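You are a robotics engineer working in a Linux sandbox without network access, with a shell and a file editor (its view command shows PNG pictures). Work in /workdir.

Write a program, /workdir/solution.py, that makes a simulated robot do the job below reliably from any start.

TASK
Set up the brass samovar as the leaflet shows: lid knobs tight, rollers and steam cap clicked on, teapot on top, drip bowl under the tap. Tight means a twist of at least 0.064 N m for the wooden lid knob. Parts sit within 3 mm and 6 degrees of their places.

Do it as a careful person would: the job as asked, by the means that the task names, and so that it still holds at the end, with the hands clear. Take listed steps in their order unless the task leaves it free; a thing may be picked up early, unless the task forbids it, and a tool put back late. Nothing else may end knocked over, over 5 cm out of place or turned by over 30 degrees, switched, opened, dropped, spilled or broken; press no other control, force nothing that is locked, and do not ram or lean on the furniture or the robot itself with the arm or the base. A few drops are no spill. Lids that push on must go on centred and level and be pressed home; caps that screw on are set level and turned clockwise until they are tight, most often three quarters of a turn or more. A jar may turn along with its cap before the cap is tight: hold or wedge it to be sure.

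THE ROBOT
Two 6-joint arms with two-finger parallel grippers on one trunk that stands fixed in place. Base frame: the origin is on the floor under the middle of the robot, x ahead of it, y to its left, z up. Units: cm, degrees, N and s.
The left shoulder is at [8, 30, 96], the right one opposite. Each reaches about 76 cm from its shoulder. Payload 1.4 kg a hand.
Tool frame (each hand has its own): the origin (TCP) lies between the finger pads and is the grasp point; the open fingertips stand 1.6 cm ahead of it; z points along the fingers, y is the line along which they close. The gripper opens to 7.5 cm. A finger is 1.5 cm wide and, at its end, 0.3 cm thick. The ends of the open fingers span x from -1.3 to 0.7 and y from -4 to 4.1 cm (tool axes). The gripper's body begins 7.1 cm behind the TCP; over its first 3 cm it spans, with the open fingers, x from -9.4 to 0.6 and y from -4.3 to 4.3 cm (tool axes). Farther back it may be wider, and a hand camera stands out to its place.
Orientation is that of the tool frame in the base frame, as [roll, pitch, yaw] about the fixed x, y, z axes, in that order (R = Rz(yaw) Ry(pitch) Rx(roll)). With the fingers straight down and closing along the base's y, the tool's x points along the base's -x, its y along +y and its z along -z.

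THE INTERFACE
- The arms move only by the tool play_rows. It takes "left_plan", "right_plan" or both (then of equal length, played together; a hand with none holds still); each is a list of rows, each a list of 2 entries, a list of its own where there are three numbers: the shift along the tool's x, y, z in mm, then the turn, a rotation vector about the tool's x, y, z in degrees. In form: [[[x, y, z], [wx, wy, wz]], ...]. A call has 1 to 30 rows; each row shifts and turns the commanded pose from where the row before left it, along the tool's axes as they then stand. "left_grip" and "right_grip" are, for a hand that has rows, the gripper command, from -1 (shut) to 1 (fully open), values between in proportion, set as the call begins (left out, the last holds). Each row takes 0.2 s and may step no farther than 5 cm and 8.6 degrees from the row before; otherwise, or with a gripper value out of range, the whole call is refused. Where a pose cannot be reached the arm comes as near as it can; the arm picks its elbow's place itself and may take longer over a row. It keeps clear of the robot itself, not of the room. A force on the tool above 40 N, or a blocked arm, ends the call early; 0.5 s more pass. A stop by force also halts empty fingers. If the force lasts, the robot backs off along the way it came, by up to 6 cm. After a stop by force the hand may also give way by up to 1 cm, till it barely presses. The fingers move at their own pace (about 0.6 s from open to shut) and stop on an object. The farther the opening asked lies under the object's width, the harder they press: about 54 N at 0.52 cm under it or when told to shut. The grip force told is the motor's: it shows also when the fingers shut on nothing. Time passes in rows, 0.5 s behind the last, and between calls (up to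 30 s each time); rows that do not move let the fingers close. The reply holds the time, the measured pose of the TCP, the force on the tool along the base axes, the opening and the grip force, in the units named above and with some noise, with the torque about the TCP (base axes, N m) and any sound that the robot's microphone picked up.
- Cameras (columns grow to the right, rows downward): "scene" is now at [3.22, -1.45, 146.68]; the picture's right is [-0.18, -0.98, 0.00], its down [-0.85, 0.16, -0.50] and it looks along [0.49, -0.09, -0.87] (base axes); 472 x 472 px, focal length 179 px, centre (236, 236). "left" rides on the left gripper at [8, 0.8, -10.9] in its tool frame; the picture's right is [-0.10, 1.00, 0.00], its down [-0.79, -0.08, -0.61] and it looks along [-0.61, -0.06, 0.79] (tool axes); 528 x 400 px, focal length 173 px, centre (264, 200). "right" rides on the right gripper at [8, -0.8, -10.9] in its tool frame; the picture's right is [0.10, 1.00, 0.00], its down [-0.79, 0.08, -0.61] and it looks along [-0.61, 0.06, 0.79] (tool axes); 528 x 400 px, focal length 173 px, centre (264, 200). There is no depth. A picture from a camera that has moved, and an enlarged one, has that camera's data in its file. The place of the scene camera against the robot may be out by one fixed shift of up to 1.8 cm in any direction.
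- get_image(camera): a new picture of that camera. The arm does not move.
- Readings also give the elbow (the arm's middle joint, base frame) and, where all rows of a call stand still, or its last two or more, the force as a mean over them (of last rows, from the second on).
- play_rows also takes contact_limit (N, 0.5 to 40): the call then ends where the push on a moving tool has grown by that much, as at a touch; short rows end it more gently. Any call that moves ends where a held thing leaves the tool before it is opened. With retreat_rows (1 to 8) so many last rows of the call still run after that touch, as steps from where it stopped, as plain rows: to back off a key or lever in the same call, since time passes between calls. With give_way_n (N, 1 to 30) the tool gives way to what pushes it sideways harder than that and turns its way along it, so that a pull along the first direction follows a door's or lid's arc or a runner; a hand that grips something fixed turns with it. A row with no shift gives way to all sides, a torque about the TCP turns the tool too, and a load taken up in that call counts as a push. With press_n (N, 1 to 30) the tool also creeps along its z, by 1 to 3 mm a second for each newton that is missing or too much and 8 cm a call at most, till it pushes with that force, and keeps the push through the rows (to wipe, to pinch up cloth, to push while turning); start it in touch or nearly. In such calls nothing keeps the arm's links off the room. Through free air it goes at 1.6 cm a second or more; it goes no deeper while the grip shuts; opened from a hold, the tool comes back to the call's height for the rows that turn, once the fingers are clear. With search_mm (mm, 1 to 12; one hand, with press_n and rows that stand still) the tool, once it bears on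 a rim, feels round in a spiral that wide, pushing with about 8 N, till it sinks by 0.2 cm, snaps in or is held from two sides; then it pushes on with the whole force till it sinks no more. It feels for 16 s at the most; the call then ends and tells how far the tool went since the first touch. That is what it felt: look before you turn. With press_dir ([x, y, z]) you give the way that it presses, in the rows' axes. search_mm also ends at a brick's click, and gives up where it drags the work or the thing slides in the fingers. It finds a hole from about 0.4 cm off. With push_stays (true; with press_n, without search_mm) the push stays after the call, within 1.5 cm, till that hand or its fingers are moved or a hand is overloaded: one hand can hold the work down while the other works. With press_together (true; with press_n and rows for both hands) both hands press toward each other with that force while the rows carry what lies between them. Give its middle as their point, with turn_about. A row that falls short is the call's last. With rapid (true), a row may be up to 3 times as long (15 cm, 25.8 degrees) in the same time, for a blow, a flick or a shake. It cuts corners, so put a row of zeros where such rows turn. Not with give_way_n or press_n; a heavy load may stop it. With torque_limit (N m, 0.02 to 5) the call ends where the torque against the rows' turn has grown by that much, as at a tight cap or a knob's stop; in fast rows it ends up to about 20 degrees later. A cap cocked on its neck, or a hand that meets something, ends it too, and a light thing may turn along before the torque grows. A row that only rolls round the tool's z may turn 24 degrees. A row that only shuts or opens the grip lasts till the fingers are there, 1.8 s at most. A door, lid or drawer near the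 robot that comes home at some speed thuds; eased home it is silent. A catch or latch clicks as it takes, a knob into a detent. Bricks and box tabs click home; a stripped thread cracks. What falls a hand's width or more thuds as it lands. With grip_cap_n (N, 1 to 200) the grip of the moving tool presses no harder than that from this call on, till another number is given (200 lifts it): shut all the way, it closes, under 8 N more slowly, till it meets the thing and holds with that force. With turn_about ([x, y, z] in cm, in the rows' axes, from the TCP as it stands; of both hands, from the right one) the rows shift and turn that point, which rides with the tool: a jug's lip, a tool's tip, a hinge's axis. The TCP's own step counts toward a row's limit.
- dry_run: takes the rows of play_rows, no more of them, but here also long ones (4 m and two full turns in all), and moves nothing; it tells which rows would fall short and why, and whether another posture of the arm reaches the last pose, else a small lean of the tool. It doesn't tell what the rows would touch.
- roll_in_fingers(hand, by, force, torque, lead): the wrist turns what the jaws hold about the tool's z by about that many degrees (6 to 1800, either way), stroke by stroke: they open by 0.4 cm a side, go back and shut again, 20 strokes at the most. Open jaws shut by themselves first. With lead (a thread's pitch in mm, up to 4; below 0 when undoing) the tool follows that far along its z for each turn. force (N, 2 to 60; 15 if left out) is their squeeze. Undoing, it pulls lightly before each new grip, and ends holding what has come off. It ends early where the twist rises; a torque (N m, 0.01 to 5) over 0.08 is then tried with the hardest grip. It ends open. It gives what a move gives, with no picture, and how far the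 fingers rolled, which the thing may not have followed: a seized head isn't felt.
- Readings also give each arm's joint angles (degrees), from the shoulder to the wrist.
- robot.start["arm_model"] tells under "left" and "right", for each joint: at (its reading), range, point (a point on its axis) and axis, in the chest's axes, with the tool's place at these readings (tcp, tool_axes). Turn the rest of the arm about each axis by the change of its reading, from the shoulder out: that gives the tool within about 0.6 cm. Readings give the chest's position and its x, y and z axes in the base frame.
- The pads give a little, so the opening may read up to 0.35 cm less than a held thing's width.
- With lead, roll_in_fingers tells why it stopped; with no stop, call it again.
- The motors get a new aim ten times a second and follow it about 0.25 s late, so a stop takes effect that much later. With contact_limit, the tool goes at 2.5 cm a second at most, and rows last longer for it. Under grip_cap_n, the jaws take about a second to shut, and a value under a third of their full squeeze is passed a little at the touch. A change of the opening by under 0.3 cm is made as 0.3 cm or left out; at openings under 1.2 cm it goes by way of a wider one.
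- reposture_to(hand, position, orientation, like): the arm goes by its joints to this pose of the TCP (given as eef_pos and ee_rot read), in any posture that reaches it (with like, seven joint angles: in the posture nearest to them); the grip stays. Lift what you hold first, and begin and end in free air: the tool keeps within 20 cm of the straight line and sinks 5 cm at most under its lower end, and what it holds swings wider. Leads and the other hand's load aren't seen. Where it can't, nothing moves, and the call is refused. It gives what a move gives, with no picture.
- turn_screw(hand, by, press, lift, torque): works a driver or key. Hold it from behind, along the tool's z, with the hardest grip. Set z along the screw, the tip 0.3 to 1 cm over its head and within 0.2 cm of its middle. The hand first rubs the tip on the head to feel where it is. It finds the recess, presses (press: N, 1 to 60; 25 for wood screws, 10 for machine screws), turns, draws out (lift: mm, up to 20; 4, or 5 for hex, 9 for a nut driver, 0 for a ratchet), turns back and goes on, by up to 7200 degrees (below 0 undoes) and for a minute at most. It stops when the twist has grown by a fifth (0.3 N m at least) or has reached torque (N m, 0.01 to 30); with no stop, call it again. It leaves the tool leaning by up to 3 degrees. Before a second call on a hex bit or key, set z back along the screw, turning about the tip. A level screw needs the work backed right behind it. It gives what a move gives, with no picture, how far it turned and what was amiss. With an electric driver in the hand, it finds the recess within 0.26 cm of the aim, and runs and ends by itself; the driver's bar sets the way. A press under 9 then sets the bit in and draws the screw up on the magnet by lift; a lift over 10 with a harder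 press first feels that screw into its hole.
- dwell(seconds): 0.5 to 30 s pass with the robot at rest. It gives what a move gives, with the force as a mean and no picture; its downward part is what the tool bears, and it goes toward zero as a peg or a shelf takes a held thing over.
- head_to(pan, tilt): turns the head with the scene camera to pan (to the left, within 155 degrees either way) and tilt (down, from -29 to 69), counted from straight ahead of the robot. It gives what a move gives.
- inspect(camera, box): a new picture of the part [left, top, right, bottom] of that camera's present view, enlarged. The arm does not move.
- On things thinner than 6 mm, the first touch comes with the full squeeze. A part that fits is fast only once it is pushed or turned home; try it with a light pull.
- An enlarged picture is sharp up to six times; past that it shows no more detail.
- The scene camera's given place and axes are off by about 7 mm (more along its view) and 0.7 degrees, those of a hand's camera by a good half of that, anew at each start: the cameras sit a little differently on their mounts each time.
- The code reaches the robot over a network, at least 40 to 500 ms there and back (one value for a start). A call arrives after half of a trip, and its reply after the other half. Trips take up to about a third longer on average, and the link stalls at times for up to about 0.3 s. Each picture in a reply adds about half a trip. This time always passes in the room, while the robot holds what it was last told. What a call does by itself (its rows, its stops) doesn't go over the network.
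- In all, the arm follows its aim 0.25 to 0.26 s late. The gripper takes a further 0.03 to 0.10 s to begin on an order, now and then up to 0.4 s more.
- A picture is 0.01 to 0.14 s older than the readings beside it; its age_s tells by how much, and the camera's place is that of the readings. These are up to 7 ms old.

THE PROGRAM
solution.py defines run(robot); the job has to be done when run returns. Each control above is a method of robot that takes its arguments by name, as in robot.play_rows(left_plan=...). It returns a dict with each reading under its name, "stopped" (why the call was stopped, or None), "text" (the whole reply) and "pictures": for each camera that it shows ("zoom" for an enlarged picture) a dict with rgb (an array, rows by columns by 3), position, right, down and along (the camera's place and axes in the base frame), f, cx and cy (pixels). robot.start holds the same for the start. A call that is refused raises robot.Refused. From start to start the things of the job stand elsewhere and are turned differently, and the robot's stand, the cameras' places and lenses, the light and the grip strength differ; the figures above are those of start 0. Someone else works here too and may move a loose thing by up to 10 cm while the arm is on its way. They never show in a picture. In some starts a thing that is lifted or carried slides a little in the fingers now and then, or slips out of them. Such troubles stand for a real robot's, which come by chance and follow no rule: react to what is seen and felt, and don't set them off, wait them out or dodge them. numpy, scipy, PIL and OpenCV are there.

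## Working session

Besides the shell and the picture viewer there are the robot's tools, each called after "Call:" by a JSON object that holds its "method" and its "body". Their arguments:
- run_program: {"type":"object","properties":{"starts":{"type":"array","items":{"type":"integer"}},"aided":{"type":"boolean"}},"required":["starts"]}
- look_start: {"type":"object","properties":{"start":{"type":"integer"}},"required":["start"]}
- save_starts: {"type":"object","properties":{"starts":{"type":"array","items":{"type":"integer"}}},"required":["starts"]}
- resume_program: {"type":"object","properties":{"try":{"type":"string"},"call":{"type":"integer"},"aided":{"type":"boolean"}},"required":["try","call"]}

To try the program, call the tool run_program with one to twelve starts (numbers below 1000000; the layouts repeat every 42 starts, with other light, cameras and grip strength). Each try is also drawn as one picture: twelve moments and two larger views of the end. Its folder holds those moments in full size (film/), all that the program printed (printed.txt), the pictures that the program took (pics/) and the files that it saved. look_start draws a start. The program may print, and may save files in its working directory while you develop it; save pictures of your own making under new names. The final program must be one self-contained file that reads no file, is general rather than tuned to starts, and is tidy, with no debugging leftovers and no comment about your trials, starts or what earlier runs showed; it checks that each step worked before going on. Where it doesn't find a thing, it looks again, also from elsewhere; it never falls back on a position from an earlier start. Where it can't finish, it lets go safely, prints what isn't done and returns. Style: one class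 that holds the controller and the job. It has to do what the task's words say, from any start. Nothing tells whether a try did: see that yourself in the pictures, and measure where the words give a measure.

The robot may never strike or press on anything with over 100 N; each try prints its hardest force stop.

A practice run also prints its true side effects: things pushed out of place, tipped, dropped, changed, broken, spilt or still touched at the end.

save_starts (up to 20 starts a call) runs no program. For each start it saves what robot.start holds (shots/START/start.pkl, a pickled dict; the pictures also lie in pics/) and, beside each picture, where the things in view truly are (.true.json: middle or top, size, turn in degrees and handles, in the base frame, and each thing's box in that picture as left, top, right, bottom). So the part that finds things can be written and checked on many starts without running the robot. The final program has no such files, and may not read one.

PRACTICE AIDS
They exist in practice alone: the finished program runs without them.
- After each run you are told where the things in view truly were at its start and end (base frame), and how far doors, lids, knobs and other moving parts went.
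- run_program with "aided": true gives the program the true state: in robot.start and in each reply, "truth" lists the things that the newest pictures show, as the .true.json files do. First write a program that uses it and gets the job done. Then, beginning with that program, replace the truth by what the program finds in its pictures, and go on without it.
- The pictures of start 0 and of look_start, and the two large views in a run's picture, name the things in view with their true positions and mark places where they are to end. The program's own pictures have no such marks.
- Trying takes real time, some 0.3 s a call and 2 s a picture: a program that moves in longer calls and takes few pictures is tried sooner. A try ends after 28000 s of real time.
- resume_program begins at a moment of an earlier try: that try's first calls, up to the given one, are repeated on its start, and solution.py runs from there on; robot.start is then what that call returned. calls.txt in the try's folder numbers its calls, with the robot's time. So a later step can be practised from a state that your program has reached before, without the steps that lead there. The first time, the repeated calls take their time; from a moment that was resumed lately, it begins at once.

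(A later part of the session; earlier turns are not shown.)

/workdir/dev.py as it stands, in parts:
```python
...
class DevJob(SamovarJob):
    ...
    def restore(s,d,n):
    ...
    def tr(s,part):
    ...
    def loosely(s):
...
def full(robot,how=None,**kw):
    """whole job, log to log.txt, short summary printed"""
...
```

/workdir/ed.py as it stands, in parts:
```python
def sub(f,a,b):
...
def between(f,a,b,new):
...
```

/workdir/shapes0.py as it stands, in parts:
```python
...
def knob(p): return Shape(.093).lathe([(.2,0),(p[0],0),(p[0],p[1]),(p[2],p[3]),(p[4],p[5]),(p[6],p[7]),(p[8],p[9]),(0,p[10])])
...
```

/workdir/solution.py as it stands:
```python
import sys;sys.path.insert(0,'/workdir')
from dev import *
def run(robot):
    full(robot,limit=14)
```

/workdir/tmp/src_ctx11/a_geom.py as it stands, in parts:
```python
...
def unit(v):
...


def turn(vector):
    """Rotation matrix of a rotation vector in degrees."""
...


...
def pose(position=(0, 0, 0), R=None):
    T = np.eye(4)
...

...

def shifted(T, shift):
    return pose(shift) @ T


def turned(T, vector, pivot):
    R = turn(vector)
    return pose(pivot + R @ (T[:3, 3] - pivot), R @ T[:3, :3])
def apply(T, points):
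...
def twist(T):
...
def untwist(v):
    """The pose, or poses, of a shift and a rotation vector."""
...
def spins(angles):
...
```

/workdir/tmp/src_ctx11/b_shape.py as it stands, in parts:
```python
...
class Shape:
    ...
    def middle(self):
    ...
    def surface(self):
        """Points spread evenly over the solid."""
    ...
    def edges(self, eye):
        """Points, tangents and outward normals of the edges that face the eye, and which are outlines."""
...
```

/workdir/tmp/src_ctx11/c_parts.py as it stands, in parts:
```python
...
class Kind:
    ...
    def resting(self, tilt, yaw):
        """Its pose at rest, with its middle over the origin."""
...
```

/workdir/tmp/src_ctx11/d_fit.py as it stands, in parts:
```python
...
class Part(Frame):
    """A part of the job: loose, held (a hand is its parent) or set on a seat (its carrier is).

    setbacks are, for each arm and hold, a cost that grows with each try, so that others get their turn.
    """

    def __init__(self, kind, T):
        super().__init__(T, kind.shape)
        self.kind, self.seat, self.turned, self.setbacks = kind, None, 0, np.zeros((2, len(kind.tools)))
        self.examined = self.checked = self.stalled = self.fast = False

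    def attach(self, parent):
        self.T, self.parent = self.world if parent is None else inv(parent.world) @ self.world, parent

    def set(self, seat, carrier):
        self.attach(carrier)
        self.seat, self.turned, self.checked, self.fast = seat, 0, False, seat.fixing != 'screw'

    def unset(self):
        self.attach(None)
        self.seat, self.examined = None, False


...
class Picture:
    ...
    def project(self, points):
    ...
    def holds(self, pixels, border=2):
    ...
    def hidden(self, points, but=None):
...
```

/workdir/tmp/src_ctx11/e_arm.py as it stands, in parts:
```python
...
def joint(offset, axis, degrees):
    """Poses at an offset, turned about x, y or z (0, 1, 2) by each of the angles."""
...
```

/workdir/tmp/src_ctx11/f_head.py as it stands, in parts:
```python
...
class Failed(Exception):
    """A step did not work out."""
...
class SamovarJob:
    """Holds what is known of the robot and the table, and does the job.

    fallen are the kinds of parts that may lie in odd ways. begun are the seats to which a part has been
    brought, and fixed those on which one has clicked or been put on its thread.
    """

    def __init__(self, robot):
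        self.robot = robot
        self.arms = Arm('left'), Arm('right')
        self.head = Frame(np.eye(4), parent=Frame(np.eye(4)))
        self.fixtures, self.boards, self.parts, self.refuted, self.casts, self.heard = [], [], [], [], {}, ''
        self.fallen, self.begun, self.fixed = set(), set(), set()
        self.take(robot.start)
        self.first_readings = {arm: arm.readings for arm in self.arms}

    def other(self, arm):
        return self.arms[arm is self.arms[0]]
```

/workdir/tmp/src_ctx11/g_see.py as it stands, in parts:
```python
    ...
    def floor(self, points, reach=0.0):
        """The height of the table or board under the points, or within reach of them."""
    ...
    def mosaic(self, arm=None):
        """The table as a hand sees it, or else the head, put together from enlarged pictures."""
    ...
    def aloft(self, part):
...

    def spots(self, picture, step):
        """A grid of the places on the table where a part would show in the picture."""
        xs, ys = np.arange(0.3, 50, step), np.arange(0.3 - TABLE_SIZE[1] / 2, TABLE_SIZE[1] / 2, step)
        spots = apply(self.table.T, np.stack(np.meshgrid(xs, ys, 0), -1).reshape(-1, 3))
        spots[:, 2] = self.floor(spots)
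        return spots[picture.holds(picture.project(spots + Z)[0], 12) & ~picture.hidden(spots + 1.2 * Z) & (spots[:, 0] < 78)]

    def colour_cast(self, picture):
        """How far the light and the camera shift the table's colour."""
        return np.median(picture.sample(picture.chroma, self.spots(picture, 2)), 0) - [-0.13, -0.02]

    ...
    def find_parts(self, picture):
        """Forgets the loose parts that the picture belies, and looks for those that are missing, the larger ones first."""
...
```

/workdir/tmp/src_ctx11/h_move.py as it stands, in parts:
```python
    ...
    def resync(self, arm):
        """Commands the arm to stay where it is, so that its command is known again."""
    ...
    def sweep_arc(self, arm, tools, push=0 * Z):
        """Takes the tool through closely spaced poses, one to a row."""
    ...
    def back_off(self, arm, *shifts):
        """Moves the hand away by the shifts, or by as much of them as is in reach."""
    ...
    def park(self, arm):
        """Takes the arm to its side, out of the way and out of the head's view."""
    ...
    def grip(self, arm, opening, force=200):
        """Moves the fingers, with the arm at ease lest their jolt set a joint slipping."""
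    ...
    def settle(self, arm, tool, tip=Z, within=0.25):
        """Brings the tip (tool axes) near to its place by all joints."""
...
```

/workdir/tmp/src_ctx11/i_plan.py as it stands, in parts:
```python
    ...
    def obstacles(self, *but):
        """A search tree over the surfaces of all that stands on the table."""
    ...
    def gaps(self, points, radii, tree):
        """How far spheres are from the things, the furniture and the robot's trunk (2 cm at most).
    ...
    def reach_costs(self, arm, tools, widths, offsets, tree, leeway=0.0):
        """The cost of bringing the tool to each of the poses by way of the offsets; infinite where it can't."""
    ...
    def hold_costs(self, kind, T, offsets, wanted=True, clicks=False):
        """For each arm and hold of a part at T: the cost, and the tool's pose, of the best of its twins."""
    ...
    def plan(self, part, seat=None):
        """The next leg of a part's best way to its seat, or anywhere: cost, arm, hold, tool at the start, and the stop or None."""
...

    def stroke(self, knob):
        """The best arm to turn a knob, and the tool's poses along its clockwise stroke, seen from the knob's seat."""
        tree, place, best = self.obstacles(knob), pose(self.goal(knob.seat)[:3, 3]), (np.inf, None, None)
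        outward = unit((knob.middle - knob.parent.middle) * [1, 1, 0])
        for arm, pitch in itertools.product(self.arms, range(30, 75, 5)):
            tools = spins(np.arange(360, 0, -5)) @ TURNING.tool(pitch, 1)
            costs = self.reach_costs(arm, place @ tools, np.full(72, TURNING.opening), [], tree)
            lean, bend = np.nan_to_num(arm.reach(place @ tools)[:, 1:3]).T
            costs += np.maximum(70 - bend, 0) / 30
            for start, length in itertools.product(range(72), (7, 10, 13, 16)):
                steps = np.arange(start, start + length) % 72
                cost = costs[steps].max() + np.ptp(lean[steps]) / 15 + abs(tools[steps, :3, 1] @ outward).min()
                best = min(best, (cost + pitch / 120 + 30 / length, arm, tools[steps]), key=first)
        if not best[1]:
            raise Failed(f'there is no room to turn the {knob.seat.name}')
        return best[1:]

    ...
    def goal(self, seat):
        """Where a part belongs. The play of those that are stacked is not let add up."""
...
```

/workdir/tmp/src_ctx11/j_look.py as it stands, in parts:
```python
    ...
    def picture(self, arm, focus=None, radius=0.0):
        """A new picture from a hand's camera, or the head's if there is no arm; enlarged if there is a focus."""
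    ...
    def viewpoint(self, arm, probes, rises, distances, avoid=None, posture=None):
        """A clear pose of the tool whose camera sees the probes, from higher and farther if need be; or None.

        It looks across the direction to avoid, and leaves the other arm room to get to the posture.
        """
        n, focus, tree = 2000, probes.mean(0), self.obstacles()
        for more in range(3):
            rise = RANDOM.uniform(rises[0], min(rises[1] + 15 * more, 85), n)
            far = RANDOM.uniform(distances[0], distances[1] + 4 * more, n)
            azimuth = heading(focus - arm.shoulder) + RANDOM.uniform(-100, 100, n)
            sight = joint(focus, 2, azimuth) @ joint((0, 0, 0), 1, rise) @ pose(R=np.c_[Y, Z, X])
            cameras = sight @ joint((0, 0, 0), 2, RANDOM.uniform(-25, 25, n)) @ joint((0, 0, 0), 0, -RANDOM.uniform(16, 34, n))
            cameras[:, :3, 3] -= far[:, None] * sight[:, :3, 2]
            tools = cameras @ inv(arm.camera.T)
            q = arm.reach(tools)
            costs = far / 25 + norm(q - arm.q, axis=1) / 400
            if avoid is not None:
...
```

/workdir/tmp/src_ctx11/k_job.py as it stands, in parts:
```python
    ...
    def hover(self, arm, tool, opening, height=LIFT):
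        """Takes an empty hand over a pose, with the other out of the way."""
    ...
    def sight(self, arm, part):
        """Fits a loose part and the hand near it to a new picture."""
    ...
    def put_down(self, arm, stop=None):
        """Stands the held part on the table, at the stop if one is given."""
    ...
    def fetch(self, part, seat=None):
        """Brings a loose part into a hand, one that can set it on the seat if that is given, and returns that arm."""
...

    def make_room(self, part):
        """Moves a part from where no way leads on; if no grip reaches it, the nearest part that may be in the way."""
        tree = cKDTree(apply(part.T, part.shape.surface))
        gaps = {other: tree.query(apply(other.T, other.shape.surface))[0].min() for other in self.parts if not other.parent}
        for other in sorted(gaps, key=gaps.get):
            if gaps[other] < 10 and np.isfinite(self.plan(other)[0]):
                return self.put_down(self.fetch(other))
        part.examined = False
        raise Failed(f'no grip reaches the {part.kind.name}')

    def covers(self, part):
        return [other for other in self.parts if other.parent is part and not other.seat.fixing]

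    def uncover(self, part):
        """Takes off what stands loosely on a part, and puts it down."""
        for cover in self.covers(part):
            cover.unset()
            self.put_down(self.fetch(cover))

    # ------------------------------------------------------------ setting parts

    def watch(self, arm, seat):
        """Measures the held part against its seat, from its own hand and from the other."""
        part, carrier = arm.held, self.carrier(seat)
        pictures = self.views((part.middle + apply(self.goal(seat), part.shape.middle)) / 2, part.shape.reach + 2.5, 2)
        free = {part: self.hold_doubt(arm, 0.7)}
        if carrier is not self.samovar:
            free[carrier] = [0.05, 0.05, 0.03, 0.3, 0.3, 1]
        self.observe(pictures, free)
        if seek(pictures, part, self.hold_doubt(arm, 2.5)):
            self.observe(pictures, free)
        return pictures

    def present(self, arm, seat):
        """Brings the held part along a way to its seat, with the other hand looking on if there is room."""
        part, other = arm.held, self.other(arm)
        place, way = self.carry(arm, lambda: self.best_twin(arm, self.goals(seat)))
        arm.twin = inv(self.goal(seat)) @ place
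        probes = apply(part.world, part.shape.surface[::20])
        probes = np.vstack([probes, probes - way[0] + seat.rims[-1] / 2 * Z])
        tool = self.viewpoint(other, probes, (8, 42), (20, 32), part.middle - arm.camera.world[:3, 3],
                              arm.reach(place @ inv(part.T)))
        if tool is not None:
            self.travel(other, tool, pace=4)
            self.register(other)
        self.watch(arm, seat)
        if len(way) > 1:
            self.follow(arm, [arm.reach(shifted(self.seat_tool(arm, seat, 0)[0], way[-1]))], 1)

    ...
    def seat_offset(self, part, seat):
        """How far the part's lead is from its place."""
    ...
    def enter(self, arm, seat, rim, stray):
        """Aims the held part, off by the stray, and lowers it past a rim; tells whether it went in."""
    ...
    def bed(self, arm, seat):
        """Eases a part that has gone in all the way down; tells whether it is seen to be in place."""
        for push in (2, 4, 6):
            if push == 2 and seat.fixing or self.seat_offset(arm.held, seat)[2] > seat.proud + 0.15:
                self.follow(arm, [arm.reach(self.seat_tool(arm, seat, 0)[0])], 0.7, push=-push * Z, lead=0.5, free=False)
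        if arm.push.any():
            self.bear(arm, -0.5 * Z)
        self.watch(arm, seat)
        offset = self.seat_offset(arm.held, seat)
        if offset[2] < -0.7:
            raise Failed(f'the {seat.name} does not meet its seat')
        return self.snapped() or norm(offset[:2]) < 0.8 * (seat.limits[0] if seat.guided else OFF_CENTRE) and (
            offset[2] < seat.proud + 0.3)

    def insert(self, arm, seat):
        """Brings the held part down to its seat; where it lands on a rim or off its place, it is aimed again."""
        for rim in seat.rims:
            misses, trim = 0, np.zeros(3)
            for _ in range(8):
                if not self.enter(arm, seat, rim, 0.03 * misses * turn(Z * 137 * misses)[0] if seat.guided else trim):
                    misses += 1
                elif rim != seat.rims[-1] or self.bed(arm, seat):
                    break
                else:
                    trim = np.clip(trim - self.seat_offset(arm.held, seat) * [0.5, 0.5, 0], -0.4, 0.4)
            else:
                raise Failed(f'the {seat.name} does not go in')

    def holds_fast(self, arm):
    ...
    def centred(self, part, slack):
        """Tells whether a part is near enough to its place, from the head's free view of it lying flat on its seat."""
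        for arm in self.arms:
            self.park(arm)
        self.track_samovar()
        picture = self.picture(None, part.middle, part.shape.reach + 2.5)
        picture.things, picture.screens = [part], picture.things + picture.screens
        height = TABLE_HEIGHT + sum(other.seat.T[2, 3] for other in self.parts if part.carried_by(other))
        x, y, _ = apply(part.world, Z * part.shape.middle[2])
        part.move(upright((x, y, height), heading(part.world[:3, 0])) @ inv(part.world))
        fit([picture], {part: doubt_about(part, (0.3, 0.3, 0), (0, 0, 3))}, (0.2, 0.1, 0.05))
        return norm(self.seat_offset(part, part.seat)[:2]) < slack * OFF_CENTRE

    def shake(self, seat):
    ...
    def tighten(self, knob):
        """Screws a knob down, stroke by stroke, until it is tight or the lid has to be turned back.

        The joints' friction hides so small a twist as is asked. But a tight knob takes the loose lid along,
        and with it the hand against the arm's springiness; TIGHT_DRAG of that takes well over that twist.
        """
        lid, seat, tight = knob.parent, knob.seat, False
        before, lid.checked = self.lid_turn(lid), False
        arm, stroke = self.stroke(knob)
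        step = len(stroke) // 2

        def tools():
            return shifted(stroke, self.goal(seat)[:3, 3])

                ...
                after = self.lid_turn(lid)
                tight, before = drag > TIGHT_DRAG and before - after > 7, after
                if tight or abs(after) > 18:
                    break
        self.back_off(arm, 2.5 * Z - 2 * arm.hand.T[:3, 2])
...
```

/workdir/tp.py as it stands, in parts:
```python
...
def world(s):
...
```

```bash
cd /workdir; cat dev.py | cut -c1-260; cat dry.py | cut -c1-220
```

```text
"""dev harness: logs calls, pictures and checkpoints; loaded by solution.py while developing"""
import sys;sys.path.insert(0,'/workdir')
from dv import *
import dv,traceback,io
class Spy:
    def __init__(s,robot,n=0): s.r=robot;s.n=n;s.start=robot.start;s.Refused=robot.Refused;s.truth=None
    def __getattr__(s,k):
        f=getattr(s.r,k)
        def g(**kw):
            s.n+=1;r=f(**kw);s.last=r
            if 'truth' in r: s.truth=r['truth']
            return r
        return g
class Pk(pickle.Pickler):
    def persistent_id(s,o):
        for k in ('SAMOVAR','CUTTING_BOARD','GREEN_BOARD','TABLE','LEAFLET','PALM','FOREARM','WRIST'):
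            if o is getattr(dv,k):return k
        if isinstance(o,Kind):return f'KINDS[{KINDS.index(o)}]'
        if isinstance(o,Seat):return f'SEATS[{SEATS.index(o)}]'
        if isinstance(o,Grip):return [f'KINDS[{i}].grips[{k.grips.index(o)}]' for i,k in enumerate(KINDS) if o in k.grips][0]
        if isinstance(o,Shape):return ([f'KINDS[{i}].shape' for i,k in enumerate(KINDS) if k.shape is o]+[f'FINGERS[{i}]' for i in(0,1) if FINGERS[i] is o])[0]
class Un(pickle.Unpickler):
    def persistent_load(s,k): return eval(k,vars(dv))
def dump(o,f): Pk(open(f,'wb')).dump(o)
def load(f): return Un(open(f,'rb')).load()
class DevJob(SamovarJob):
    loud=False
    def __init__(s,robot):
        super().__init__(Spy(robot));s.log=[];s.notes=[]
    def play(s,arm,commands,opening=None,**o):
        r0=arm.readings.copy()
        try: super().play(arm,commands,opening,**o)
        finally:
            r=s.reply;h=arm.name
            s.log.append(dict(n=s.robot.n,h=h,r0=r0,r=arm.readings.copy(),c=arm.command.copy(),push=norm(arm.push),bias=arm.bias.copy(),held=arm.held and arm.held.kind.name,F=r[h+'_contact_force'],M=r[h+'_torque'],t=r['time_s'],w=arm.width,raw=np.delete(r[h+'_
    def state(s): return {k:v for k,v in s.__dict__.items() if k not in('robot','log','scene','reply','lastobs','only','limit','ntr')}
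    def checkpoint(s,tag):
        s.take(s.robot.dwell(seconds=0.5));dump((s.state(),s.robot.start),f'ck_{s.robot.n:04d}.pk');print(f'CK {s.robot.n} {tag} t={s.reply["time_s"]:.0f} cpu={time.process_time():.0f}')
    def restore(s,d,n):
        st,start=load(f'/workdir/runs/{d}/ck_{n:04d}.pk');s.__dict__.update(st);[setattr(a,'push',0*Z) for a in s.arms];s.take(s.robot.start);s.robot.start=start;s.robot.n=n
    def show(s,pics,tag):
        if not pics: return
        ims=[overlay(p,min(1.2,640/p.size[0]),f'{s.robot.n} {tag}',p.camera is not s.head) for p in pics]
        sheet(ims,3,f'v{s.robot.n:04d}_{tag}.jpg')
    def done(s): pickle.dump(s.log,open('log.pk','wb'))
    def sight(s,arm,part):
        T=part.middle
        p=super().sight(arm,part);s.show([p],'sight');print(f'  {s.robot.n} sight {p.score(part):.2f} moved',part.middle-T,s.tr(part)[-22:]) if s.loud or norm(part.middle-T)>.25 else 0;return p
    def check_hold(s,arm):
        T=arm.held.T.copy();v=super().check_hold(arm);s.show([v],'hold');r=rotvec(arm.held.T@inv(T));(s.loud or v.support(arm.held)[0]<.35 or norm(r)>5) and print(f'  {s.robot.n} hold {v.support(arm.held)[0]:.2f} w{arm.width}',apply(arm.held.T,arm.grasp.middle
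    def watch(s,arm,seat):
        o=s.seat_offset(arm.held,seat);P=super().watch(arm,seat);s.show(P,'watch')
        s.loud and dump((s.state(),[pack(q) for q in P]),f'w_{s.robot.n:04d}.pk')
        (s.loud or norm(s.seat_offset(arm.held,seat)-o)>.25 or min(p.support(arm.held)[0] for p in P)<.25) and print(f'  {s.robot.n} watch',[round(p.support(arm.held)[0],2) for p in P],s.seat_offset(arm.held,seat),'d',round(norm(s.seat_offset(arm.held,seat)-o)
    def tr(s,part):
        T=s.robot.truth
        if not T:return ''
        T=T['things'] if isinstance(T,dict) else T
        S=[t for t in T if 'charcoal' in t['name']];c=[t for t in T if NAMES.get(t['name']) is part.kind]
        if S:s.S=upright(S[0]['centre'],S[0]['yaw']+90)@pose((3.4,0,-10.3))
        if not c or not hasattr(s,'S'):return ''
        m=apply(inv(s.samovar.T),part.middle);t=min(c,key=lambda t:norm(apply(inv(s.S),t['centre'])-m))
        return f"true {apply(inv(s.S),t['centre'])} y{t['yaw']:.0f} t{t['tilt']} err {(m-apply(inv(s.S),t['centre'])).round(1)}"
    def feel(s,arm,seat,tag=''):
        r=s.reply;print(f'  {s.robot.n} {tag}',s.seat_offset(arm.held,seat),'tilt',s.misfit(arm.held,seat)[2].round(1))
    def take(s,r):
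        if r.get('heard'):print(f'  {s.robot.n} HEARD',r['heard'],[round(norm(a.push),1) for a in s.arms])
        super().take(r)
    def pick(s,arm,part,hold,tool):
        g=part.kind.grips[hold];print(f'  {s.robot.n} pick',part.kind.name,arm.name,'tilt',round(angle_between(tool[:3,2],-Z)),'grip',g.width,g.depth,'at',part.middle.round(),'t',round(angle_between(part.T[:3,2],Z)));return super().pick(arm,part,hold,tool)
    def put_down(s,arm,stop=None):
        p=arm.held;super().put_down(arm,stop);print(f'  {s.robot.n} put down','planned' if stop is not None else 'easy',p.middle.round(1),'t',round(angle_between(p.T[:3,2],Z)))
    def examine(s,part):
        try: P=super().examine(part);s.show(P,'examine');return P
        except Failed: print(f'  {s.robot.n} examine failed at',part.middle.round(1));raise
    def enter(s,arm,seat,rim,stray):
        ok=super().enter(arm,seat,rim,stray);(s.loud or not ok) and s.feel(arm,seat,f'enter {rim} {ok}');return ok
    def bed(s,arm,seat):
        ok=super().bed(arm,seat);s.feel(arm,seat,f'bed {ok}');return ok
    def turn_home(s,part):
        a=s.misturn(part);super().turn_home(part);print(f'  {s.robot.n} turned home {part.kind.name} from {a:.1f}')
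    def sits(s,part,slack):
        ok=super().sits(part,slack);P=s.lastobs;seat=part.seat;s.show(P,'sits');print(f'  {s.robot.n} sits {part.kind.name} {ok}',[round(p.support(part)[0],2) for p in P],s.seat_offset(part,seat),f'tilt {s.misfit(part,seat)[2]:.1f} turn {s.misturn(part):.1f}',
    def centred(s,part,slack):
        ok=super().centred(part,slack);print(f'  {s.robot.n} centred {part.kind.name} {ok}',s.seat_offset(part,part.seat),f'turn {s.misturn(part):.1f}',s.tr(part));return ok
    def observe(s,P,*a,**k):
        s.lastobs=P;return super().observe(P,*a,**k)
    def track_samovar(s):
        T=s.samovar.T;super().track_samovar();d=twist(inv(T)@s.samovar.T)[[0,1,5]]
        if norm(d*[1,1,.1])>.12 or s.loud: s.tr(s.parts[0]);print(f'  {s.robot.n} samovar moved',d,'err',twist(inv(s.S)@s.samovar.T)[[0,1,5]] if hasattr(s,'S') else '')
    def holds_fast(s,arm):
        r=super().holds_fast(arm);print(f'  {s.robot.n} pull {r}');return r
    def present(s,arm,seat):
        super().present(arm,seat);print(f'  {s.robot.n} present',seat.name,arm.name,'tilt',round(angle_between(arm.hand.T[:3,2],-Z)),'in hand',apply(arm.held.T,arm.grasp.middle)-Z*arm.grasp.depth)
    def lid_turn(s,lid):
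        r=super().lid_turn(lid);abs(r)>5 and print(f'  {s.robot.n} lid turn {r:.1f}',s.tr(lid));return r
    def twirl(s,arm,knob,tools,firm):
        step,drag=super().twirl(arm,knob,tools,firm);firm and print(f'  {s.robot.n} stroke {5*step} turned {knob.turned} drag {drag:.2f}');return step,drag
    def tighten(s,knob):
        s.sc=knob;s.drags=[]
        try: super().tighten(knob)
        finally:
            s.sc=None;print(f'  {s.robot.n} tighten turned {knob.turned} fast {knob.fast}');open('screw.txt','a').write('\n'.join(s.drags)+'\n')
    sc=None
    def drive(s,arm,*a,**k):
        r=super().drive(arm,*a,**k)
        if s.sc and s.sc.seat:
            d=apply(arm.hand.T,Z*TURNING.depth)-s.goal(s.sc.seat)[:3,3]
            s.drags.append(f"{s.robot.n} w{arm.width:.2f} {d} az{heading(arm.hand.T[:3,2]):4.0f} Mz {s.reply[arm.name+'_torque'][2]} T{s.sc.turned} "+s.tr(s.sc)[:32]+str(getattr(s,'S',np.eye(4))[:2,3]))
        return r
    def do_step(s,seat):
        super().do_step(seat);s.checkpoint(seat.name)
    def begin(s):
        super().begin();s.loosely()
    def loosely(s):
        print(f'  {s.robot.n} loose:',' '.join(f'{p.kind.name.split()[-1]}({p.middle[0]:.0f},{p.middle[1]:.0f},t{angle_between(p.T[:3,2],Z):.0f})' for p in s.parts if not p.parent))
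    def recover(s,seat):
        s.show([s.picture(None,s.samovar.middle,35)],'trouble');n=len(s.parts);super().recover(seat);n<12 and s.loosely()
    only=None;limit=12;ntr=0
    def open_seats(s):
        s.ntr>s.limit and s.__dict__.setdefault('said',0)==0 and (print('LIMIT'),setattr(s,'said',1))
        return [] if s.ntr>s.limit else [x for x in super().open_seats() if s.only is None or SEATS.index(x) in s.only]
    def report(s,t):
        s.ntr+=1;print(f'Trouble {s.robot.n}: {t}.')
        if not isinstance(t,Failed): print(''.join(traceback.format_exc().splitlines(True)[-12:]).replace('^','').replace('~',''));s.ntr+=4
    def true(s,name):
        T=s.robot.truth;T=T['things'] if isinstance(T,dict) else T
        return [(t['centre'],t['yaw'],t['tilt'],*[(k,t[k]) for k in t if k not in('name','centre','yaw','tilt','size','box','foot_top_z')]) for t in T if name in t['name'] and t['centre'][2]>85]
def start_no(): return int(os.getcwd().split('start')[-1])
def full(robot,how=None,**kw):
    """whole job, log to log.txt, short summary printed"""
    import contextlib
    J=DevJob(robot);J.__dict__.update(kw);t0=time.time()
    with open('log.txt','w',buffering=1) as f,contextlib.redirect_stdout(f):
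        try: (how or (lambda J:J.run()))(J)
        except Exception: print('EXC',''.join(traceback.format_exc().splitlines(True)[-12:]).replace('^','').replace('~',''))
    J.done();L=open('log.txt').read().splitlines()
    print(f'calls {J.robot.n} t {J.reply["time_s"]:.0f} real {time.time()-t0:.0f} troubles',sum(l.startswith('Trouble') for l in L),'|','STOPPED AT DEV LIMIT' if J.ntr>J.limit else [l for l in L if l.strip()][-1][:150])
def pack(q): return (dict(rgb=q.rgb,f=q.f,cx=q.centre[0]+.5,cy=q.centre[1]+.5,cast=q.cast),q.camera,q.things,q.screens)
def unpack(t): return Picture(*t)
def true_parts(J,T=None):
    """the true parts in the program's frame: kind, middle, yaw, tilt"""
    T=T or J.robot.truth;T=T['things'] if isinstance(T,dict) else T
    S=[t for t in T if 'charcoal' in t['name']][0];M=J.samovar.T@inv(upright(S['centre'],S['yaw']+90)@pose((3.4,0,-10.3)))
    return [(NAMES[t['name']],apply(M,t['centre']),t['yaw'],t['tilt']) for t in T if t['name'] in NAMES and isinstance(NAMES[t['name']],Kind)]
"""dry.py S... : the whole job on true layouts with a kinematic stand-in for the robot (tests planning only). S>=100: layout S%20 with jittered parts"""
from tp import *
import dv,traceback
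class Dry(SamovarJob):
    def follow(s,arm,corners,pace=3,opening=None,push=0*Z,lead=1,free=True):
        if np.isnan(corners).any(): raise Failed('out of reach')
        for q in corners:
            path=np.linspace(arm.q,q,12);g=min(x.min() for x in s.clearance(arm,path,arm.width,s.obstacles()))
            if g<-.25 and arm.width>arm.gw+.1:s.out+=f'[hit {g:.1f} {traceback.extract_stack()[-2].name}]'
            arm.moved_to(q)
        if opening:arm.opened_to(opening)
        s.n+=1
    def drive(s,arm,path,opening=None,**k): arm.moved_to(path[-1]);s.n+=1
    def route(s,arm,goal):
        t=time.time();r=super().route(arm,goal);t=time.time()-t
        if t>2 or len(r)>3:s.out+=f'[r{len(r)} {t:.0f}s]'
        return r
    def viewpoint(s,*a):
        r=super().viewpoint(*a)
        if r is None:s.out+='[noview]'
        return r
    def put_down(s,arm,stop=None):
        p=arm.held;super().put_down(arm,stop);k=p.kind;t=angle_between(p.T[:3,2],Z);r=min(k.rests+k.falls,key=lambda r:abs(r-t+{'drip bowl':25,'flue cap':12,'teapot lid':12}.get(k.name,0)));m=p.middle
        M=min((shifted(k.resting(r,y),[m[0],m[1],s.floor(m)]) @ tw for y in np.arange(0,360,3) for tw in (k.twins if k.period==180 else [np.eye(4)])),key=lambda T:norm(rotvec(T@inv(p.T))) if k.period else angle_between(T
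        p.T=shifted(M,Z*RANDOM.normal()*.04);s.out+='v' if stop is not None else f'(easy {t:.0f})'
    def resync(s,arm):pass
    def register(s,arm,*a):pass
    def track_samovar(s):pass
    def sight(s,arm,part):pass
    def check_hold(s,arm):
        if not hasattr(arm.held,'j'): arm.held.j=1;arm.held.T=pose(Z*arm.grasp.depth)@untwist(RANDOM.normal(size=6)*[.15,0,.15,1,2,1])@pose(-Z*arm.grasp.depth)@arm.held.T
    def watch(s,arm,seat):pass
    def examine(s,part): s.look_at(apply(part.T,part.shape.surface[::40]),(40,60),(19,25));part.examined=True
    def pick(s,arm,part,hold,tool):
        s.w=arm.gw=part.kind.grips[hold].width;s.out+=f' {arm.name[0].upper()}{s.cost:.1f}t{angle_between(tool[:3,2],-Z):.0f}';part.__dict__.pop('j',0);return super().pick(arm,part,hold,tool)
    def plan(s,*a):
        r=super().plan(*a);s.cost=r[0];return r
    def grip(s,arm,opening,force=200): arm.opened_to(opening or s.w)
    def insert(s,arm,seat):
        for h in (seat.rims[0]+HOVER,0): s.follow(arm,[arm.reach(s.seat_tool(arm,seat,h)[0])])
        s.out+=f'>e{arm.q[2]:.0f}'
    def click(s,arm,seat):pass
    def centred(s,part,slack): [s.park(a) for a in s.arms];return True
    def sits(s,part,slack):return True
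    def turn_home(s,part): s.out+=' th';s.w=part.kind.grips[0].width;[setattr(a,'gw',s.w) for a in s.arms];super().turn_home(part)
    def tighten(s,knob):
        arm,st=s.stroke(knob);s.out+=f' st{arm.name[0]}{5*len(st)}';arm.gw=2.15;s.hover(arm,shifted(st[len(st)//2],s.goal(knob.seat)[:3,3]),TURNING.opening,2.5);knob.fast=True
        p=knob.parent;p.move(turned(np.eye(4),-Z*12,p.middle));p.checked=False;knob.T=knob.seat.T
    def do_step(s,seat):
        if not s.seated(seat):s.out+=f' |{SEATS.index(seat)}'
        super().do_step(seat)
    def recover(s,seat):
        for arm in sorted(s.arms,key=lambda a:bool(a.held)):s.clear_hand(arm,seat.kind)
    def report(s,t): s.out+=f' !!{t}' if isinstance(t,Failed) else traceback.format_exc()
    def open_seats(s): return [x for x in super().open_seats() if ONLY is None or SEATS.index(x) in ONLY]
dv.TRIES=7
ONLY=eval(os.environ.get('ONLY','None'))
def job(S):
    import io,contextlib
    J=world(S%20);J.__class__=Dry;J.out='';J.n=0;t0=time.time();R=np.random.default_rng(S)
    for a in J.arms: a.camera.T=inv(a.links(J.first_readings[a])[6])@camera_pose(J.robot.start['pictures'][a.name]);a.gw=0
    J.robot.Refused=KeyError
    if S>=100:
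        for p in J.parts: p.move(turned(np.eye(4),Z*R.uniform(0,360)*(p.kind is not ROLLER and p.kind is not TEAPOT),p.middle))
    for k in set(KINDS):
        while sum(p.kind is k for p in J.parts)<KINDS.count(k): J.parts.append(Part(k,shifted(k.resting(k.stops[0],0),[30,J.samovar.T[1,3]+5,74])))
    if ONLY:
        for seat in SEATS[:min(ONLY)]:
            p=[p for p in J.parts if p.kind is seat.kind and not p.seat][0];p.T=J.goal(seat);p.set(seat,J.carrier(seat))
    if os.environ.get('FALL'):
        seat=SEATS[ONLY[0]];p=[p for p in J.parts if p.kind is seat.kind and not p.seat][0];J.scene=J.obstacles(p)
        while 1:
            c=np.r_[J.samovar.T[:2,3]+R.uniform([-22,-25],[4,25]),0];c[2]=J.floor(c)
            if J.scene.query(c+[[0,0,1],[0,0,3],[0,0,6]])[0].min()>p.shape.reach+.3 and c[0]>24 and J.floor(c,3)==J.floor(c,-3):break
        p.T=shifted(p.kind.resting(float(os.environ['FALL']),R.uniform(0,360)),c);J.out+=str(c[:2].round())
    with contextlib.redirect_stdout(io.StringIO()) as f: J.run()
    return f'{S} {J.samovar.T[:2,3].round()}{J.out} :: {f.getvalue().strip()[:60]} {time.time()-t0:.0f}s'
if __name__=='__main__':
    from multiprocessing import Pool
    for r in Pool(min(os.cpu_count(),8)).imap(job,[int(a) for a in sys.argv[1:]]):print(r,flush=True)
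```

```bash
cd /workdir; rm -rf tmp/src_ctx11; cp -r src tmp/src_ctx11; cat ed.py; grep -n "def joint" -A12 src/*.py | cut -d- -f3-; grep -n "stalled" src/*.py dev.py dry.py; grep -n "untwist(np.c_" src/*.py
```

```text
def sub(f,a,b):
    f='/workdir/src/'+f+'.py' if '.' not in f else f
    s=open(f).read();assert s.count(a)==1,(f,a,s.count(a));open(f,'w').write(s.replace(a,b))
def between(f,a,b,new):
    f='/workdir/src/'+f+'.py' if '.' not in f else f
    s=open(f).read();i=s.index(a);j=s.index(b,i) if b else len(s);open(f,'w').write(s[:i]+new+s[j:])
src/e_arm.py:5:def joint(offset, axis, degrees):
    """Poses at an offset, turned about x, y or z (0, 1, 2) by each of the angles."""
    T = np.tile(pose(offset), np.shape(degrees) + (1, 1))
    i, j = (axis + 1) % 3, (axis + 2) % 3
    T[..., i, i] = T[..., j, j] = np.cos(np.radians(degrees))
    T[..., j, i] = np.sin(np.radians(degrees))
    T[..., i, j] = -T[..., j, i]
    return T


class Arm:
    """One arm's kinematics, and what has been learnt of how its true joints differ from their readings.

src/d_fit.py:35:        self.examined = self.checked = self.stalled = self.fast = False
src/k_job.py:446:        knob.fast, knob.stalled = tight and (sunk or knob.stalled), tight or knob.stalled
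src/k_job.py:447:        if knob.turned > 2 * THREAD and not sunk and not knob.stalled:
src/g_see.py:96:                    found.append((snap([picture], part, untwist(np.c_[here - here.mean(0), 0 * here]), 0.2), part))
src/h_move.py:113:            path = arm.reach(untwist(np.c_[shifts, 0 * shifts]) @ arm.hand.T)
src/j_look.py:137:                found.append((snap(views, part, untwist(np.c_[spots - spots.mean(0), 0 * spots]), 0.12), part.T))
```

```bash
cd /workdir; cat > /tmp/e1.py <<'E'
import sys;sys.path.insert(0,'/workdir')
from ed import *
sub('a_geom','''def shifted(T, shift):
    return pose(shift) @ T
''','''def shifted(T, shift):
    """The pose, or poses, moved by the shift, or shifts."""
    move = np.zeros(np.shape(shift)[:-1] + (4, 4))
    move[..., :3, 3] = shift
    return T + move
''')
sub('g_see','untwist(np.c_[here - here.mean(0), 0 * here])','shifted(np.eye(4), here - here.mean(0))')
sub('h_move','untwist(np.c_[shifts, 0 * shifts]) @ arm.hand.T','shifted(arm.hand.T, shifts)')
sub('j_look','untwist(np.c_[spots - spots.mean(0), 0 * spots])','shifted(np.eye(4), spots - spots.mean(0))')
between('g_see','    def spots(self','    def colour_cast','''    def spots(self, picture, step):
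        """A grid of the places within reach where a part would show in the picture, clear of the table's edges."""
        xs, ys = np.arange(1, 55, step), np.arange(3.5 - TABLE_SIZE[1] / 2, TABLE_SIZE[1] / 2 - 3.5, step)
        spots = apply(self.table.T, np.stack(np.meshgrid(xs, ys, 0), -1).reshape(-1, 3))
        spots[:, 2] = self.floor(spots)
        near = np.min([norm(spots - arm.shoulder, axis=1) for arm in self.arms], 0) < 76
        return spots[near & picture.holds(picture.project(spots + Z)[0], 12) & ~picture.hidden(spots + 1.2 * Z)]

''')
sub('j_look','whose camera sees the probes, from higher and farther if need be; or None.','whose camera sees the probes, from other heights and farther if need be; or None.')
sub('j_look','RANDOM.uniform(rises[0], min(rises[1] + 15 * more, 85), n)','RANDOM.uniform(max(rises[0] - 14 * more, 8), min(rises[1] + 14 * more, 85), n)')
sub('j_look','for more in range(3):','for more in range(4):')
sub('j_look','distances[1] + 4 * more, n)','distances[1] + 3 * more, n)')
# stalls
sub('d_fit','''    setbacks are, for each arm and hold, a cost that grows with each try, so that others get their turn.
''','''    setbacks are, for each arm and hold, a cost that grows with each try, so that others get their turn.
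    A knob has been turned by so many degrees, and has shown so many signs of stalling.
''')
sub('d_fit','''        self.kind, self.seat, self.turned, self.setbacks = kind, None, 0, np.zeros((2, len(kind.tools)))
        self.examined = self.checked = self.stalled = self.fast = False
''','''        self.kind, self.seat, self.setbacks = kind, None, np.zeros((2, len(kind.tools)))
        self.examined = self.checked = self.fast = self.moved_aside = False
        self.turned = self.stalls = 0
''')
sub('d_fit',"self.seat, self.turned, self.checked, self.fast = seat, 0, False, seat.fixing != 'screw'","self.seat, self.checked, self.fast = seat, False, seat.fixing != 'screw'\n        self.turned = self.stalls = 0")
sub('k_job','''        The joints' friction hides so small a twist as is asked. But a tight knob takes the loose lid along,
        and with it the hand against the arm's springiness; TIGHT_DRAG of that takes well over that twist.
        """
        lid, seat, tight = knob.parent, knob.seat, False
''','''        The joints' friction hides so small a twist as is asked. But a tight knob takes the loose lid along.
        It then drags the hand against the arm's springiness, or slips in the firm grip; either takes well
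        over that twist. A long drag counts as two signs of stalling, a wide turn of the lid as one.
        """
        lid, seat = knob.parent, knob.seat
''')
sub('k_job','''                tight, before = drag > TIGHT_DRAG and before - after > 7, after
                if tight or abs(after) > 18:
''','''                knob.stalls += firm * (2 if drag > TIGHT_DRAG and before - after > 7 else before - after > 10)
                before = after
                if knob.stalls >= 2 or abs(after) > 18:
''')
sub('k_job','''        knob.fast, knob.stalled = tight and (sunk or knob.stalled), tight or knob.stalled
        if knob.turned > 2 * THREAD and not sunk and not knob.stalled:
''','''        knob.fast = knob.stalls >= (2 if sunk else 4)
        if knob.turned > 2 * THREAD and not sunk and knob.stalls < 2:
''')
# trims
sub('f_head','''    brought, and fixed those on which one has clicked or been put on its thread.
''','''    brought, and fixed those on which one has clicked or been put on its thread. trims shift the aim at a
    seat against the way in which its part has ended off centre.
''')
sub('f_head','''        self.fallen, self.begun, self.fixed = set(), set(), set()
''','''        self.fallen, self.begun, self.fixed = set(), set(), set()
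        self.trims = {seat: np.zeros(3) for seat in SEATS}
''')
sub('k_job','arm.twin = inv(self.goal(seat)) @ place','arm.twin = inv(self.goal(seat)) @ shifted(place, self.trims[seat])')
sub('k_job','''        offset = self.seat_offset(arm.held, seat)
        if offset[2] < -0.7:''','''        offset = self.seat_offset(arm.held, seat) - self.trims[seat]
        if offset[2] < -0.7:''')
between('k_job','            misses, trim = 0','            else:\n                raise Failed(f\'the {seat.name} does not go in','''            misses, stray = 0, np.zeros(3)
            for _ in range(8):
                if not self.enter(arm, seat, rim, 0.03 * misses * turn(Z * 137 * misses)[0] if seat.guided else stray):
                    misses += 1
                elif rim != seat.rims[-1] or self.bed(arm, seat):
                    break
                else:
                    stray = np.clip(stray + (self.trims[seat] - self.seat_offset(arm.held, seat)) * [0.5, 0.5, 0], -0.4, 0.4)
''')
sub('k_job','''        return norm(self.seat_offset(part, part.seat)[:2]) < slack * OFF_CENTRE
''','''        offset = self.seat_offset(part, part.seat) * [1, 1, 0]
        if norm(offset) > slack * OFF_CENTRE:
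            self.trims[part.seat] = np.clip(self.trims[part.seat] - 0.35 * offset, -0.12, 0.12)
        return norm(offset) <= slack * OFF_CENTRE
''')
# making room
between('k_job','    def make_room','    def uncover','''    def make_room(self, part):
        """Moves a part from where no way leads on. If no grip reaches it, a neighbour is moved, or it is raked out."""
        neighbours = [other for other in self.parts if other is not part and not other.parent and not other.moved_aside
                      and norm(other.middle - part.middle) < 20]
        for other in [part, *neighbours]:
            self.scene = self.obstacles(part, other)
            if np.isfinite(self.hold_costs(part.kind, part.T, [LIFT * Z])[0].min()) and np.isfinite(self.plan(other)[0]):
                other.moved_aside = True
                return self.put_down(self.fetch(other))
        part.examined = False
        self.rake(part)

    def rake(self, part):
        """Pushes a part that lies in a corner out into the open, with the shut fingers."""
        arm, tool, push = self.raking(part)
        back, planned = -LIFT * tool[:3, 2], part.middle
        self.hover(arm, shifted(tool, back), 0, 0)
        self.sight(arm, part)
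        if norm(part.middle - planned) < 1:
            tool = shifted(tool, (part.middle - planned) * [1, 1, 0])
            self.sweep_arc(arm, shifted(tool, np.linspace(back, 0 * Z, 10)))
            self.settle(arm, tool, within=0.2)
            self.sweep_arc(arm, shifted(tool, np.linspace(0 * Z, push, 20)))
            part.move(pose(4 * unit(push)))
            self.fallen.add(part.kind)
            self.back_off(arm, back)
        self.grip(arm, 4)

    def covers(self, part):
        """The parts that stand loosely on a part, whether they sit right or not."""
        kinds = [seat.kind for seat in SEATS if seat.carrier is part.kind and self.aloft(part)]
        return [other for other in self.parts if other.kind in kinds and self.aloft(other)
                and (not other.parent or other.parent is part and not other.seat.fixing)]

''')
sub('i_plan','    def stroke(self, knob):','''    def raking(self, part):
        """The best arm, pose of the tool and shift for shut fingers to push a part into the open."""
        n, points, tree = 3000, apply(part.T, part.shape.surface[::10]) + 0.3 * Z, self.obstacles(part)
        ways = spins(np.arange(0, 360, 9))[:, :3, 0]
        swept = [points + k * ways[:, None] for k in range(1, 6)]
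        rubbing = sum((self.gaps(each, np.zeros(len(points)), tree) < 0.2).mean(1) for each in swept)
        room = np.minimum(cKDTree(tree.data[:, :2]).query(swept[-1][..., :2])[0], apply(inv(self.table.T), swept[-1])[..., 0])
        ways, worth = np.resize(ways, (n, 3)), np.resize(np.minimum(room.min(1), 6) - 20 * rubbing, n)
        tips = part.middle - RANDOM.uniform(1, part.shape.reach + 1.2, (n, 1)) * ways
        tips[:, 2] = self.floor(tips) + 0.45
        leans = spins(RANDOM.uniform(0, 360, n)) @ joint((0, 0, 0), 1, RANDOM.uniform(115, 180, n))
        tools = shifted(leans @ spins(RANDOM.uniform(0, 360, n)) @ pose(-1.6 * Z), tips)
        pushes, backs = (part.middle + 3 * ways - tips) * [1, 1, 0], -LIFT * tools[:, :3, 2]
        costs = np.array([self.reach_costs(arm, tools, np.zeros(n), [backs / 2, backs], self.obstacles())
                          + self.reach_costs(arm, shifted(tools, pushes), np.zeros(n), [-pushes / 3, -pushes / 1.5, backs], tree)
                          for arm in self.arms]) - worth
        if self.aloft(part) or not np.isfinite(costs.min()):
            raise Failed(f'no finger reaches the {part.kind.name}')
        side, best = np.unravel_index(costs.argmin(), costs.shape)
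        return self.arms[side], tools[best], pushes[best]

    def stroke(self, knob):''')
E
python3 /tmp/e1.py && python3 -c "import dv" && cat tp.py | cut -c1-200 | head -30
```

```text
"""offline planner test on true layouts"""
from dv import *
def world(s):
    J=blank();tr=truth(s);g=lambda n:[t for t in tr if n in t['name']]
    t=g('charcoal')[0];J.samovar=Frame(upright((*t['centre'][:2],74),t['yaw']+90)@pose((3.4,0,0)),SAMOVAR)
    J.boards=[Frame(upright((*g(n)[0]['centre'][:2],74),g(n)[0]['yaw']),sh) for n,sh in(('cutting',CUTTING_BOARD),('green',GREEN_BOARD))]
    b=J.boards[0].T[:3,3];J.table=Frame(pose((b[0]-16,J.samovar.T[1,3],74)),TABLE);J.leaflet=Frame(pose(b+[21,5,0]),LEAFLET)
    seen=set()
    for t in tr:
        k=NAMES.get(t['name'])
        if not k:continue
        tilt=90 if k is ROLLER else t['tilt'] if t['tilt']>60 else 0
        c=np.array(t['centre']);c[2]=J.floor(c)
        J.parts.append(Part(k,shifted(k.resting(tilt,t['yaw']-90),c)))
    for a in J.arms:a.moved_to(np.array([-69,0,90,80,90,0.]));a.opened_to(7.5)
    return J
def desc(J,arm,T):
    return f"az{heading(T[:3,2]):4.0f} t{angle_between(T[:3,2],-Z):3.0f}"
if __name__=='__main__':
  for s in [int(a) for a in sys.argv[1:]]:
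    J=world(s);print('==',s,J.samovar.T[:2,3]);t0=time.time();out=''
    for seat in SEATS:
        c=[p for p in J.parts if p.kind is seat.kind and not p.seat]
        if not c:
            p=Part(seat.kind,J.goal(seat));p.seat=seat;J.parts.append(p);out+=f' {seat.name}:-';continue
        p=c[0];out+=f' | {seat.name}:';t1=time.time()
        for leg in range(4):
            cost,arm,hold,tool,stop=J.plan(p,seat)
            out+=f" {arm.name[0].upper()}{cost:.1f}t{angle_between(tool[:3,2],-Z):.0f}"
            if stop is None or cost>1e3:break
```

```bash
cd /workdir; cat > trake.py <<'E'
"""offline: parts dropped near the samovar; how many can be gripped, and how many after raking"""
from tp import *
def job(a):
    S,k,tilt=a;kind=KINDS[k];J=world(S);R=np.random.default_rng(S*100+k);out=[]
    p=[p for p in J.parts if p.kind is kind]
    if not p:return a,''
    p=p[0]
    for _ in range(8):
        tree=J.obstacles(p)
        while 1:
            r,az=R.uniform(6,15),R.uniform(0,2*np.pi);c=np.r_[J.samovar.T[:2,3]+r*np.array([np.cos(az),np.sin(az)]),0];c[2]=J.floor(c)
            p.T=shifted(kind.resting(tilt,R.uniform(0,360)),c);P=apply(p.T,p.shape.surface);f=J.floor(P)
            if tree.query(P)[0].min()>.25 and f.min()==f.max() and abs(apply(inv(J.samovar.T),P)[:,:2]).max(1).min()>5.5:break
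        o='';at=apply(inv(J.samovar.T),c)[:2].round()
        for n in range(4):
            if np.isfinite(J.plan(p)[0]):o+='.';break
            try: t=time.time();arm,tool,push=J.raking(p);p.move(pose(4*unit(push)));o+='r'
            except Failed:o+=f'X{at}';break
        else:o+=f'?{at}'
        out.append(o)
    return (S,kind.name,tilt),' '.join(out)
if __name__=='__main__':
    from multiprocessing import Pool
    for r in Pool(2).imap(job,[(S,k,t) for k,t in((6,90),(8,99),(9,87),(11,90),(5,0),(5,137),(4,137),(3,0),(2,82)) for S in(9,0,11)]):print(*r,flush=True)
E
time OMP_NUM_THREADS=1 python3 trake.py
```

```text
(9, 'handle roller', 90) rX[13.  7.] . rrr. rrX[ 8. -4.] . r. r. .
(0, 'handle roller', 90) r. X[ 9. -1.] X[12.  4.] . X[3. 7.] . rrrr?[ 9. 11.] .
(11, 'handle roller', 90) X[10. -8.] X[12. -6.] r. X[0. 9.] . r. X[12.  1.] r.
(9, 'tap key', 99) r. rrrX[11.  8.] rr. rr. . . X[9. 4.] rr.
(0, 'tap key', 99) X[ 9. -1.] rrX[  9. -10.] r. rrrr?[ 1. 10.] rX[-0. 10.] rrrr?[-7. -9.] rr. rrrr?[ -2. -10.]
(11, 'tap key', 99) . . . X[10. 11.] rX[-9. -1.] X[10.  2.] X[ 8. -0.] rrX[  4. -11.]
(9, 'lid knob', 87) . rr. . . r. . . r.
(0, 'lid knob', 87) rX[12. -7.] . . rrX[-1. -9.] X[13. -1.] . X[10. -5.] .
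(11, 'lid knob', 87) rrX[ 2. 10.] X[11.  6.] rrrr?[  2. -14.] r. r. X[10. -4.] rrrX[ 3. -9.] .
(9, 'steam cap', 90) rr. r. rrr. r. rr. r. rrX[7. 6.] rr.
(0, 'steam cap', 90) X[-7.  0.] . rrrr?[-2. 12.] r. . X[-7. -3.] . r.
(11, 11, 90) 
(9, 'flue cap', 0) . . . . . . . .
(0, 'flue cap', 0) . X[8. 3.] X[9. 3.] X[10. -2.] . X[11.  5.] r. .
(11, 'flue cap', 0) . . X[7. 8.] X[ 3. -9.] X[9. 6.] X[  8. -10.] rrr. .
(9, 'flue cap', 137) . X[ 9. -1.] r. . rrrr?[ 4. 12.] . . r.
(0, 'flue cap', 137) r. X[8. 3.] X[9. 3.] X[10. -2.] . X[11.  5.] rrX[ 8. -9.] rrX[ 10. -10.]
(11, 'flue cap', 137) . rr. X[7. 8.] rX[ 3. -9.] X[9. 6.] X[  8. -10.] rrr. .
(9, 'teapot lid', 137) r. . . rX[ 8. -4.] . X[8. 2.] . .
(0, 'teapot lid', 137) . X[ 6. 12.] rX[ 9. -6.] rrX[  2. -10.] X[ 9. -2.] . . r.
(11, 'teapot lid', 137) . X[12. -8.] r. X[9. 8.] . X[13.  6.] X[11. -3.] .
(9, 'drip bowl', 0) . . . . . . . .
(0, 'drip bowl', 0) X[9. 6.] rX[6. 9.] . . X[13.  2.] . . .
(11, 'drip bowl', 0) . X[ 9. -9.] X[ 8. -9.] . . . X[ 9. -7.] X[10. -2.]
(9, 'crown', 82) . . . . . rX[13.  0.] . .
(0, 'crown', 82) . . X[10.  8.] . . X[10. -2.] . X[10.  9.]
(11, 'crown', 82) X[10.  3.] X[9. 6.] X[14. -3.] . X[10. -2.] X[14.  1.] . rX[ 10. -10.]
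real	1m54.856s
user	3m41.412s
sys	0m1.451s
```

```bash
cd /workdir; python3 - <<'E'
from ed import *
sub('i_plan',"np.resize(np.minimum(room.min(1), 6) - 20 * rubbing, n)","np.resize(np.minimum(room.min(1), 6) - 20 * rubbing - 5 * ways[:, 0], n)")
sub('i_plan',"n, points, tree = 3000,","n, points, tree = 8000,")
sub('i_plan',"RANDOM.uniform(115, 180, n)","RANDOM.uniform(105, 180, n)")
E
python3 -c "import dv"; sed -i 's/(6,90),(8,99),(9,87),(11,90),(5,0),(5,137),(4,137),(3,0),(2,82)/(6,90),(8,99),(9,87),(11,90),(5,137)/' trake.py; time OMP_NUM_THREADS=1 python3 trake.py
```

```text
(9, 'handle roller', 90) r. . rrrr?[2. 8.] rX[ 8. -4.] . r. r. .
(0, 'handle roller', 90) r. X[ 9. -1.] X[12.  4.] . rX[3. 7.] . rrrr?[ 9. 11.] .
(11, 'handle roller', 90) X[10. -8.] X[12. -6.] rrX[  7. -10.] rrrr?[0. 9.] . r. X[12.  1.] r.
(9, 'tap key', 99) r. rX[11.  8.] rrr. rr. . . X[9. 4.] rrr.
(0, 'tap key', 99) X[ 9. -1.] rrr. rr. rrr. rr. r. rr. rrr.
(11, 'tap key', 99) . . . X[10. 11.] r. X[10.  2.] X[ 8. -0.] rrrr?[  4. -11.]
(9, 'lid knob', 87) . r. . . rr. . . r.
(0, 'lid knob', 87) rX[12. -7.] . . rr. X[13. -1.] . r. .
(11, 'lid knob', 87) rrX[ 2. 10.] X[11.  6.] r. r. rrr. X[10. -4.] rrr. .
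(9, 'steam cap', 90) rr. r. rrr. r. r. r. rrrr?[7. 6.] r.
(0, 'steam cap', 90) X[-7.  0.] . rr. r. . r. . rrrr?[  9. -10.]
(11, 11, 90) 
(9, 'flue cap', 137) . X[ 9. -1.] rrr. . rrr. . . rr.
(0, 'flue cap', 137) rrrr?[  5. -12.] X[8. 3.] X[9. 3.] X[10. -2.] . X[11.  5.] rrX[ 8. -9.] rrrr?[ 10. -10.]
(11, 'flue cap', 137) . rrrr?[  1. -10.] rrX[7. 8.] rr. X[9. 6.] rX[  8. -10.] rrr. .
real	3m57.668s
user	7m34.241s
sys	0m4.188s
```

```bash
cd /workdir; python3 - <<'E'
from ed import *
sub('/workdir/dev.py',"    def examine(s,part):","""    def rake(s,part):
        print(f'  {s.robot.n} rake',part.kind.name,part.middle.round(1),s.tr(part));super().rake(part);print(f'  {s.robot.n} raked to',part.middle.round(1),s.tr(part))
    def examine(s,part):""")
E
cat > solution.py <<'E'
import sys;sys.path.insert(0,'/workdir')
from dev import *
Part.stalls=0;Part.moved_aside=False
def how(J):
    J.restore('042_start9',89)
    for a in J.arms:J.resync(a)
    for a in J.arms:J.park(a)
    J.find_parts(J.mosaic());J.loosely();J.run()
def run(robot):
    full(robot,how,limit=4,only=[1])
E
sed -n 140,150p runs/042_start9/calls.txt
```

```text
140 252.0 s inspect
141 252.1 s inspect
142 252.3 s inspect
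143 252.4 s inspect
144 252.6 s inspect
145 252.7 s inspect
146 252.9 s inspect
147 253.0 s inspect
148 262.7 s play_rows
149 264.5 s play_rows
150 264.6 s get_image
```

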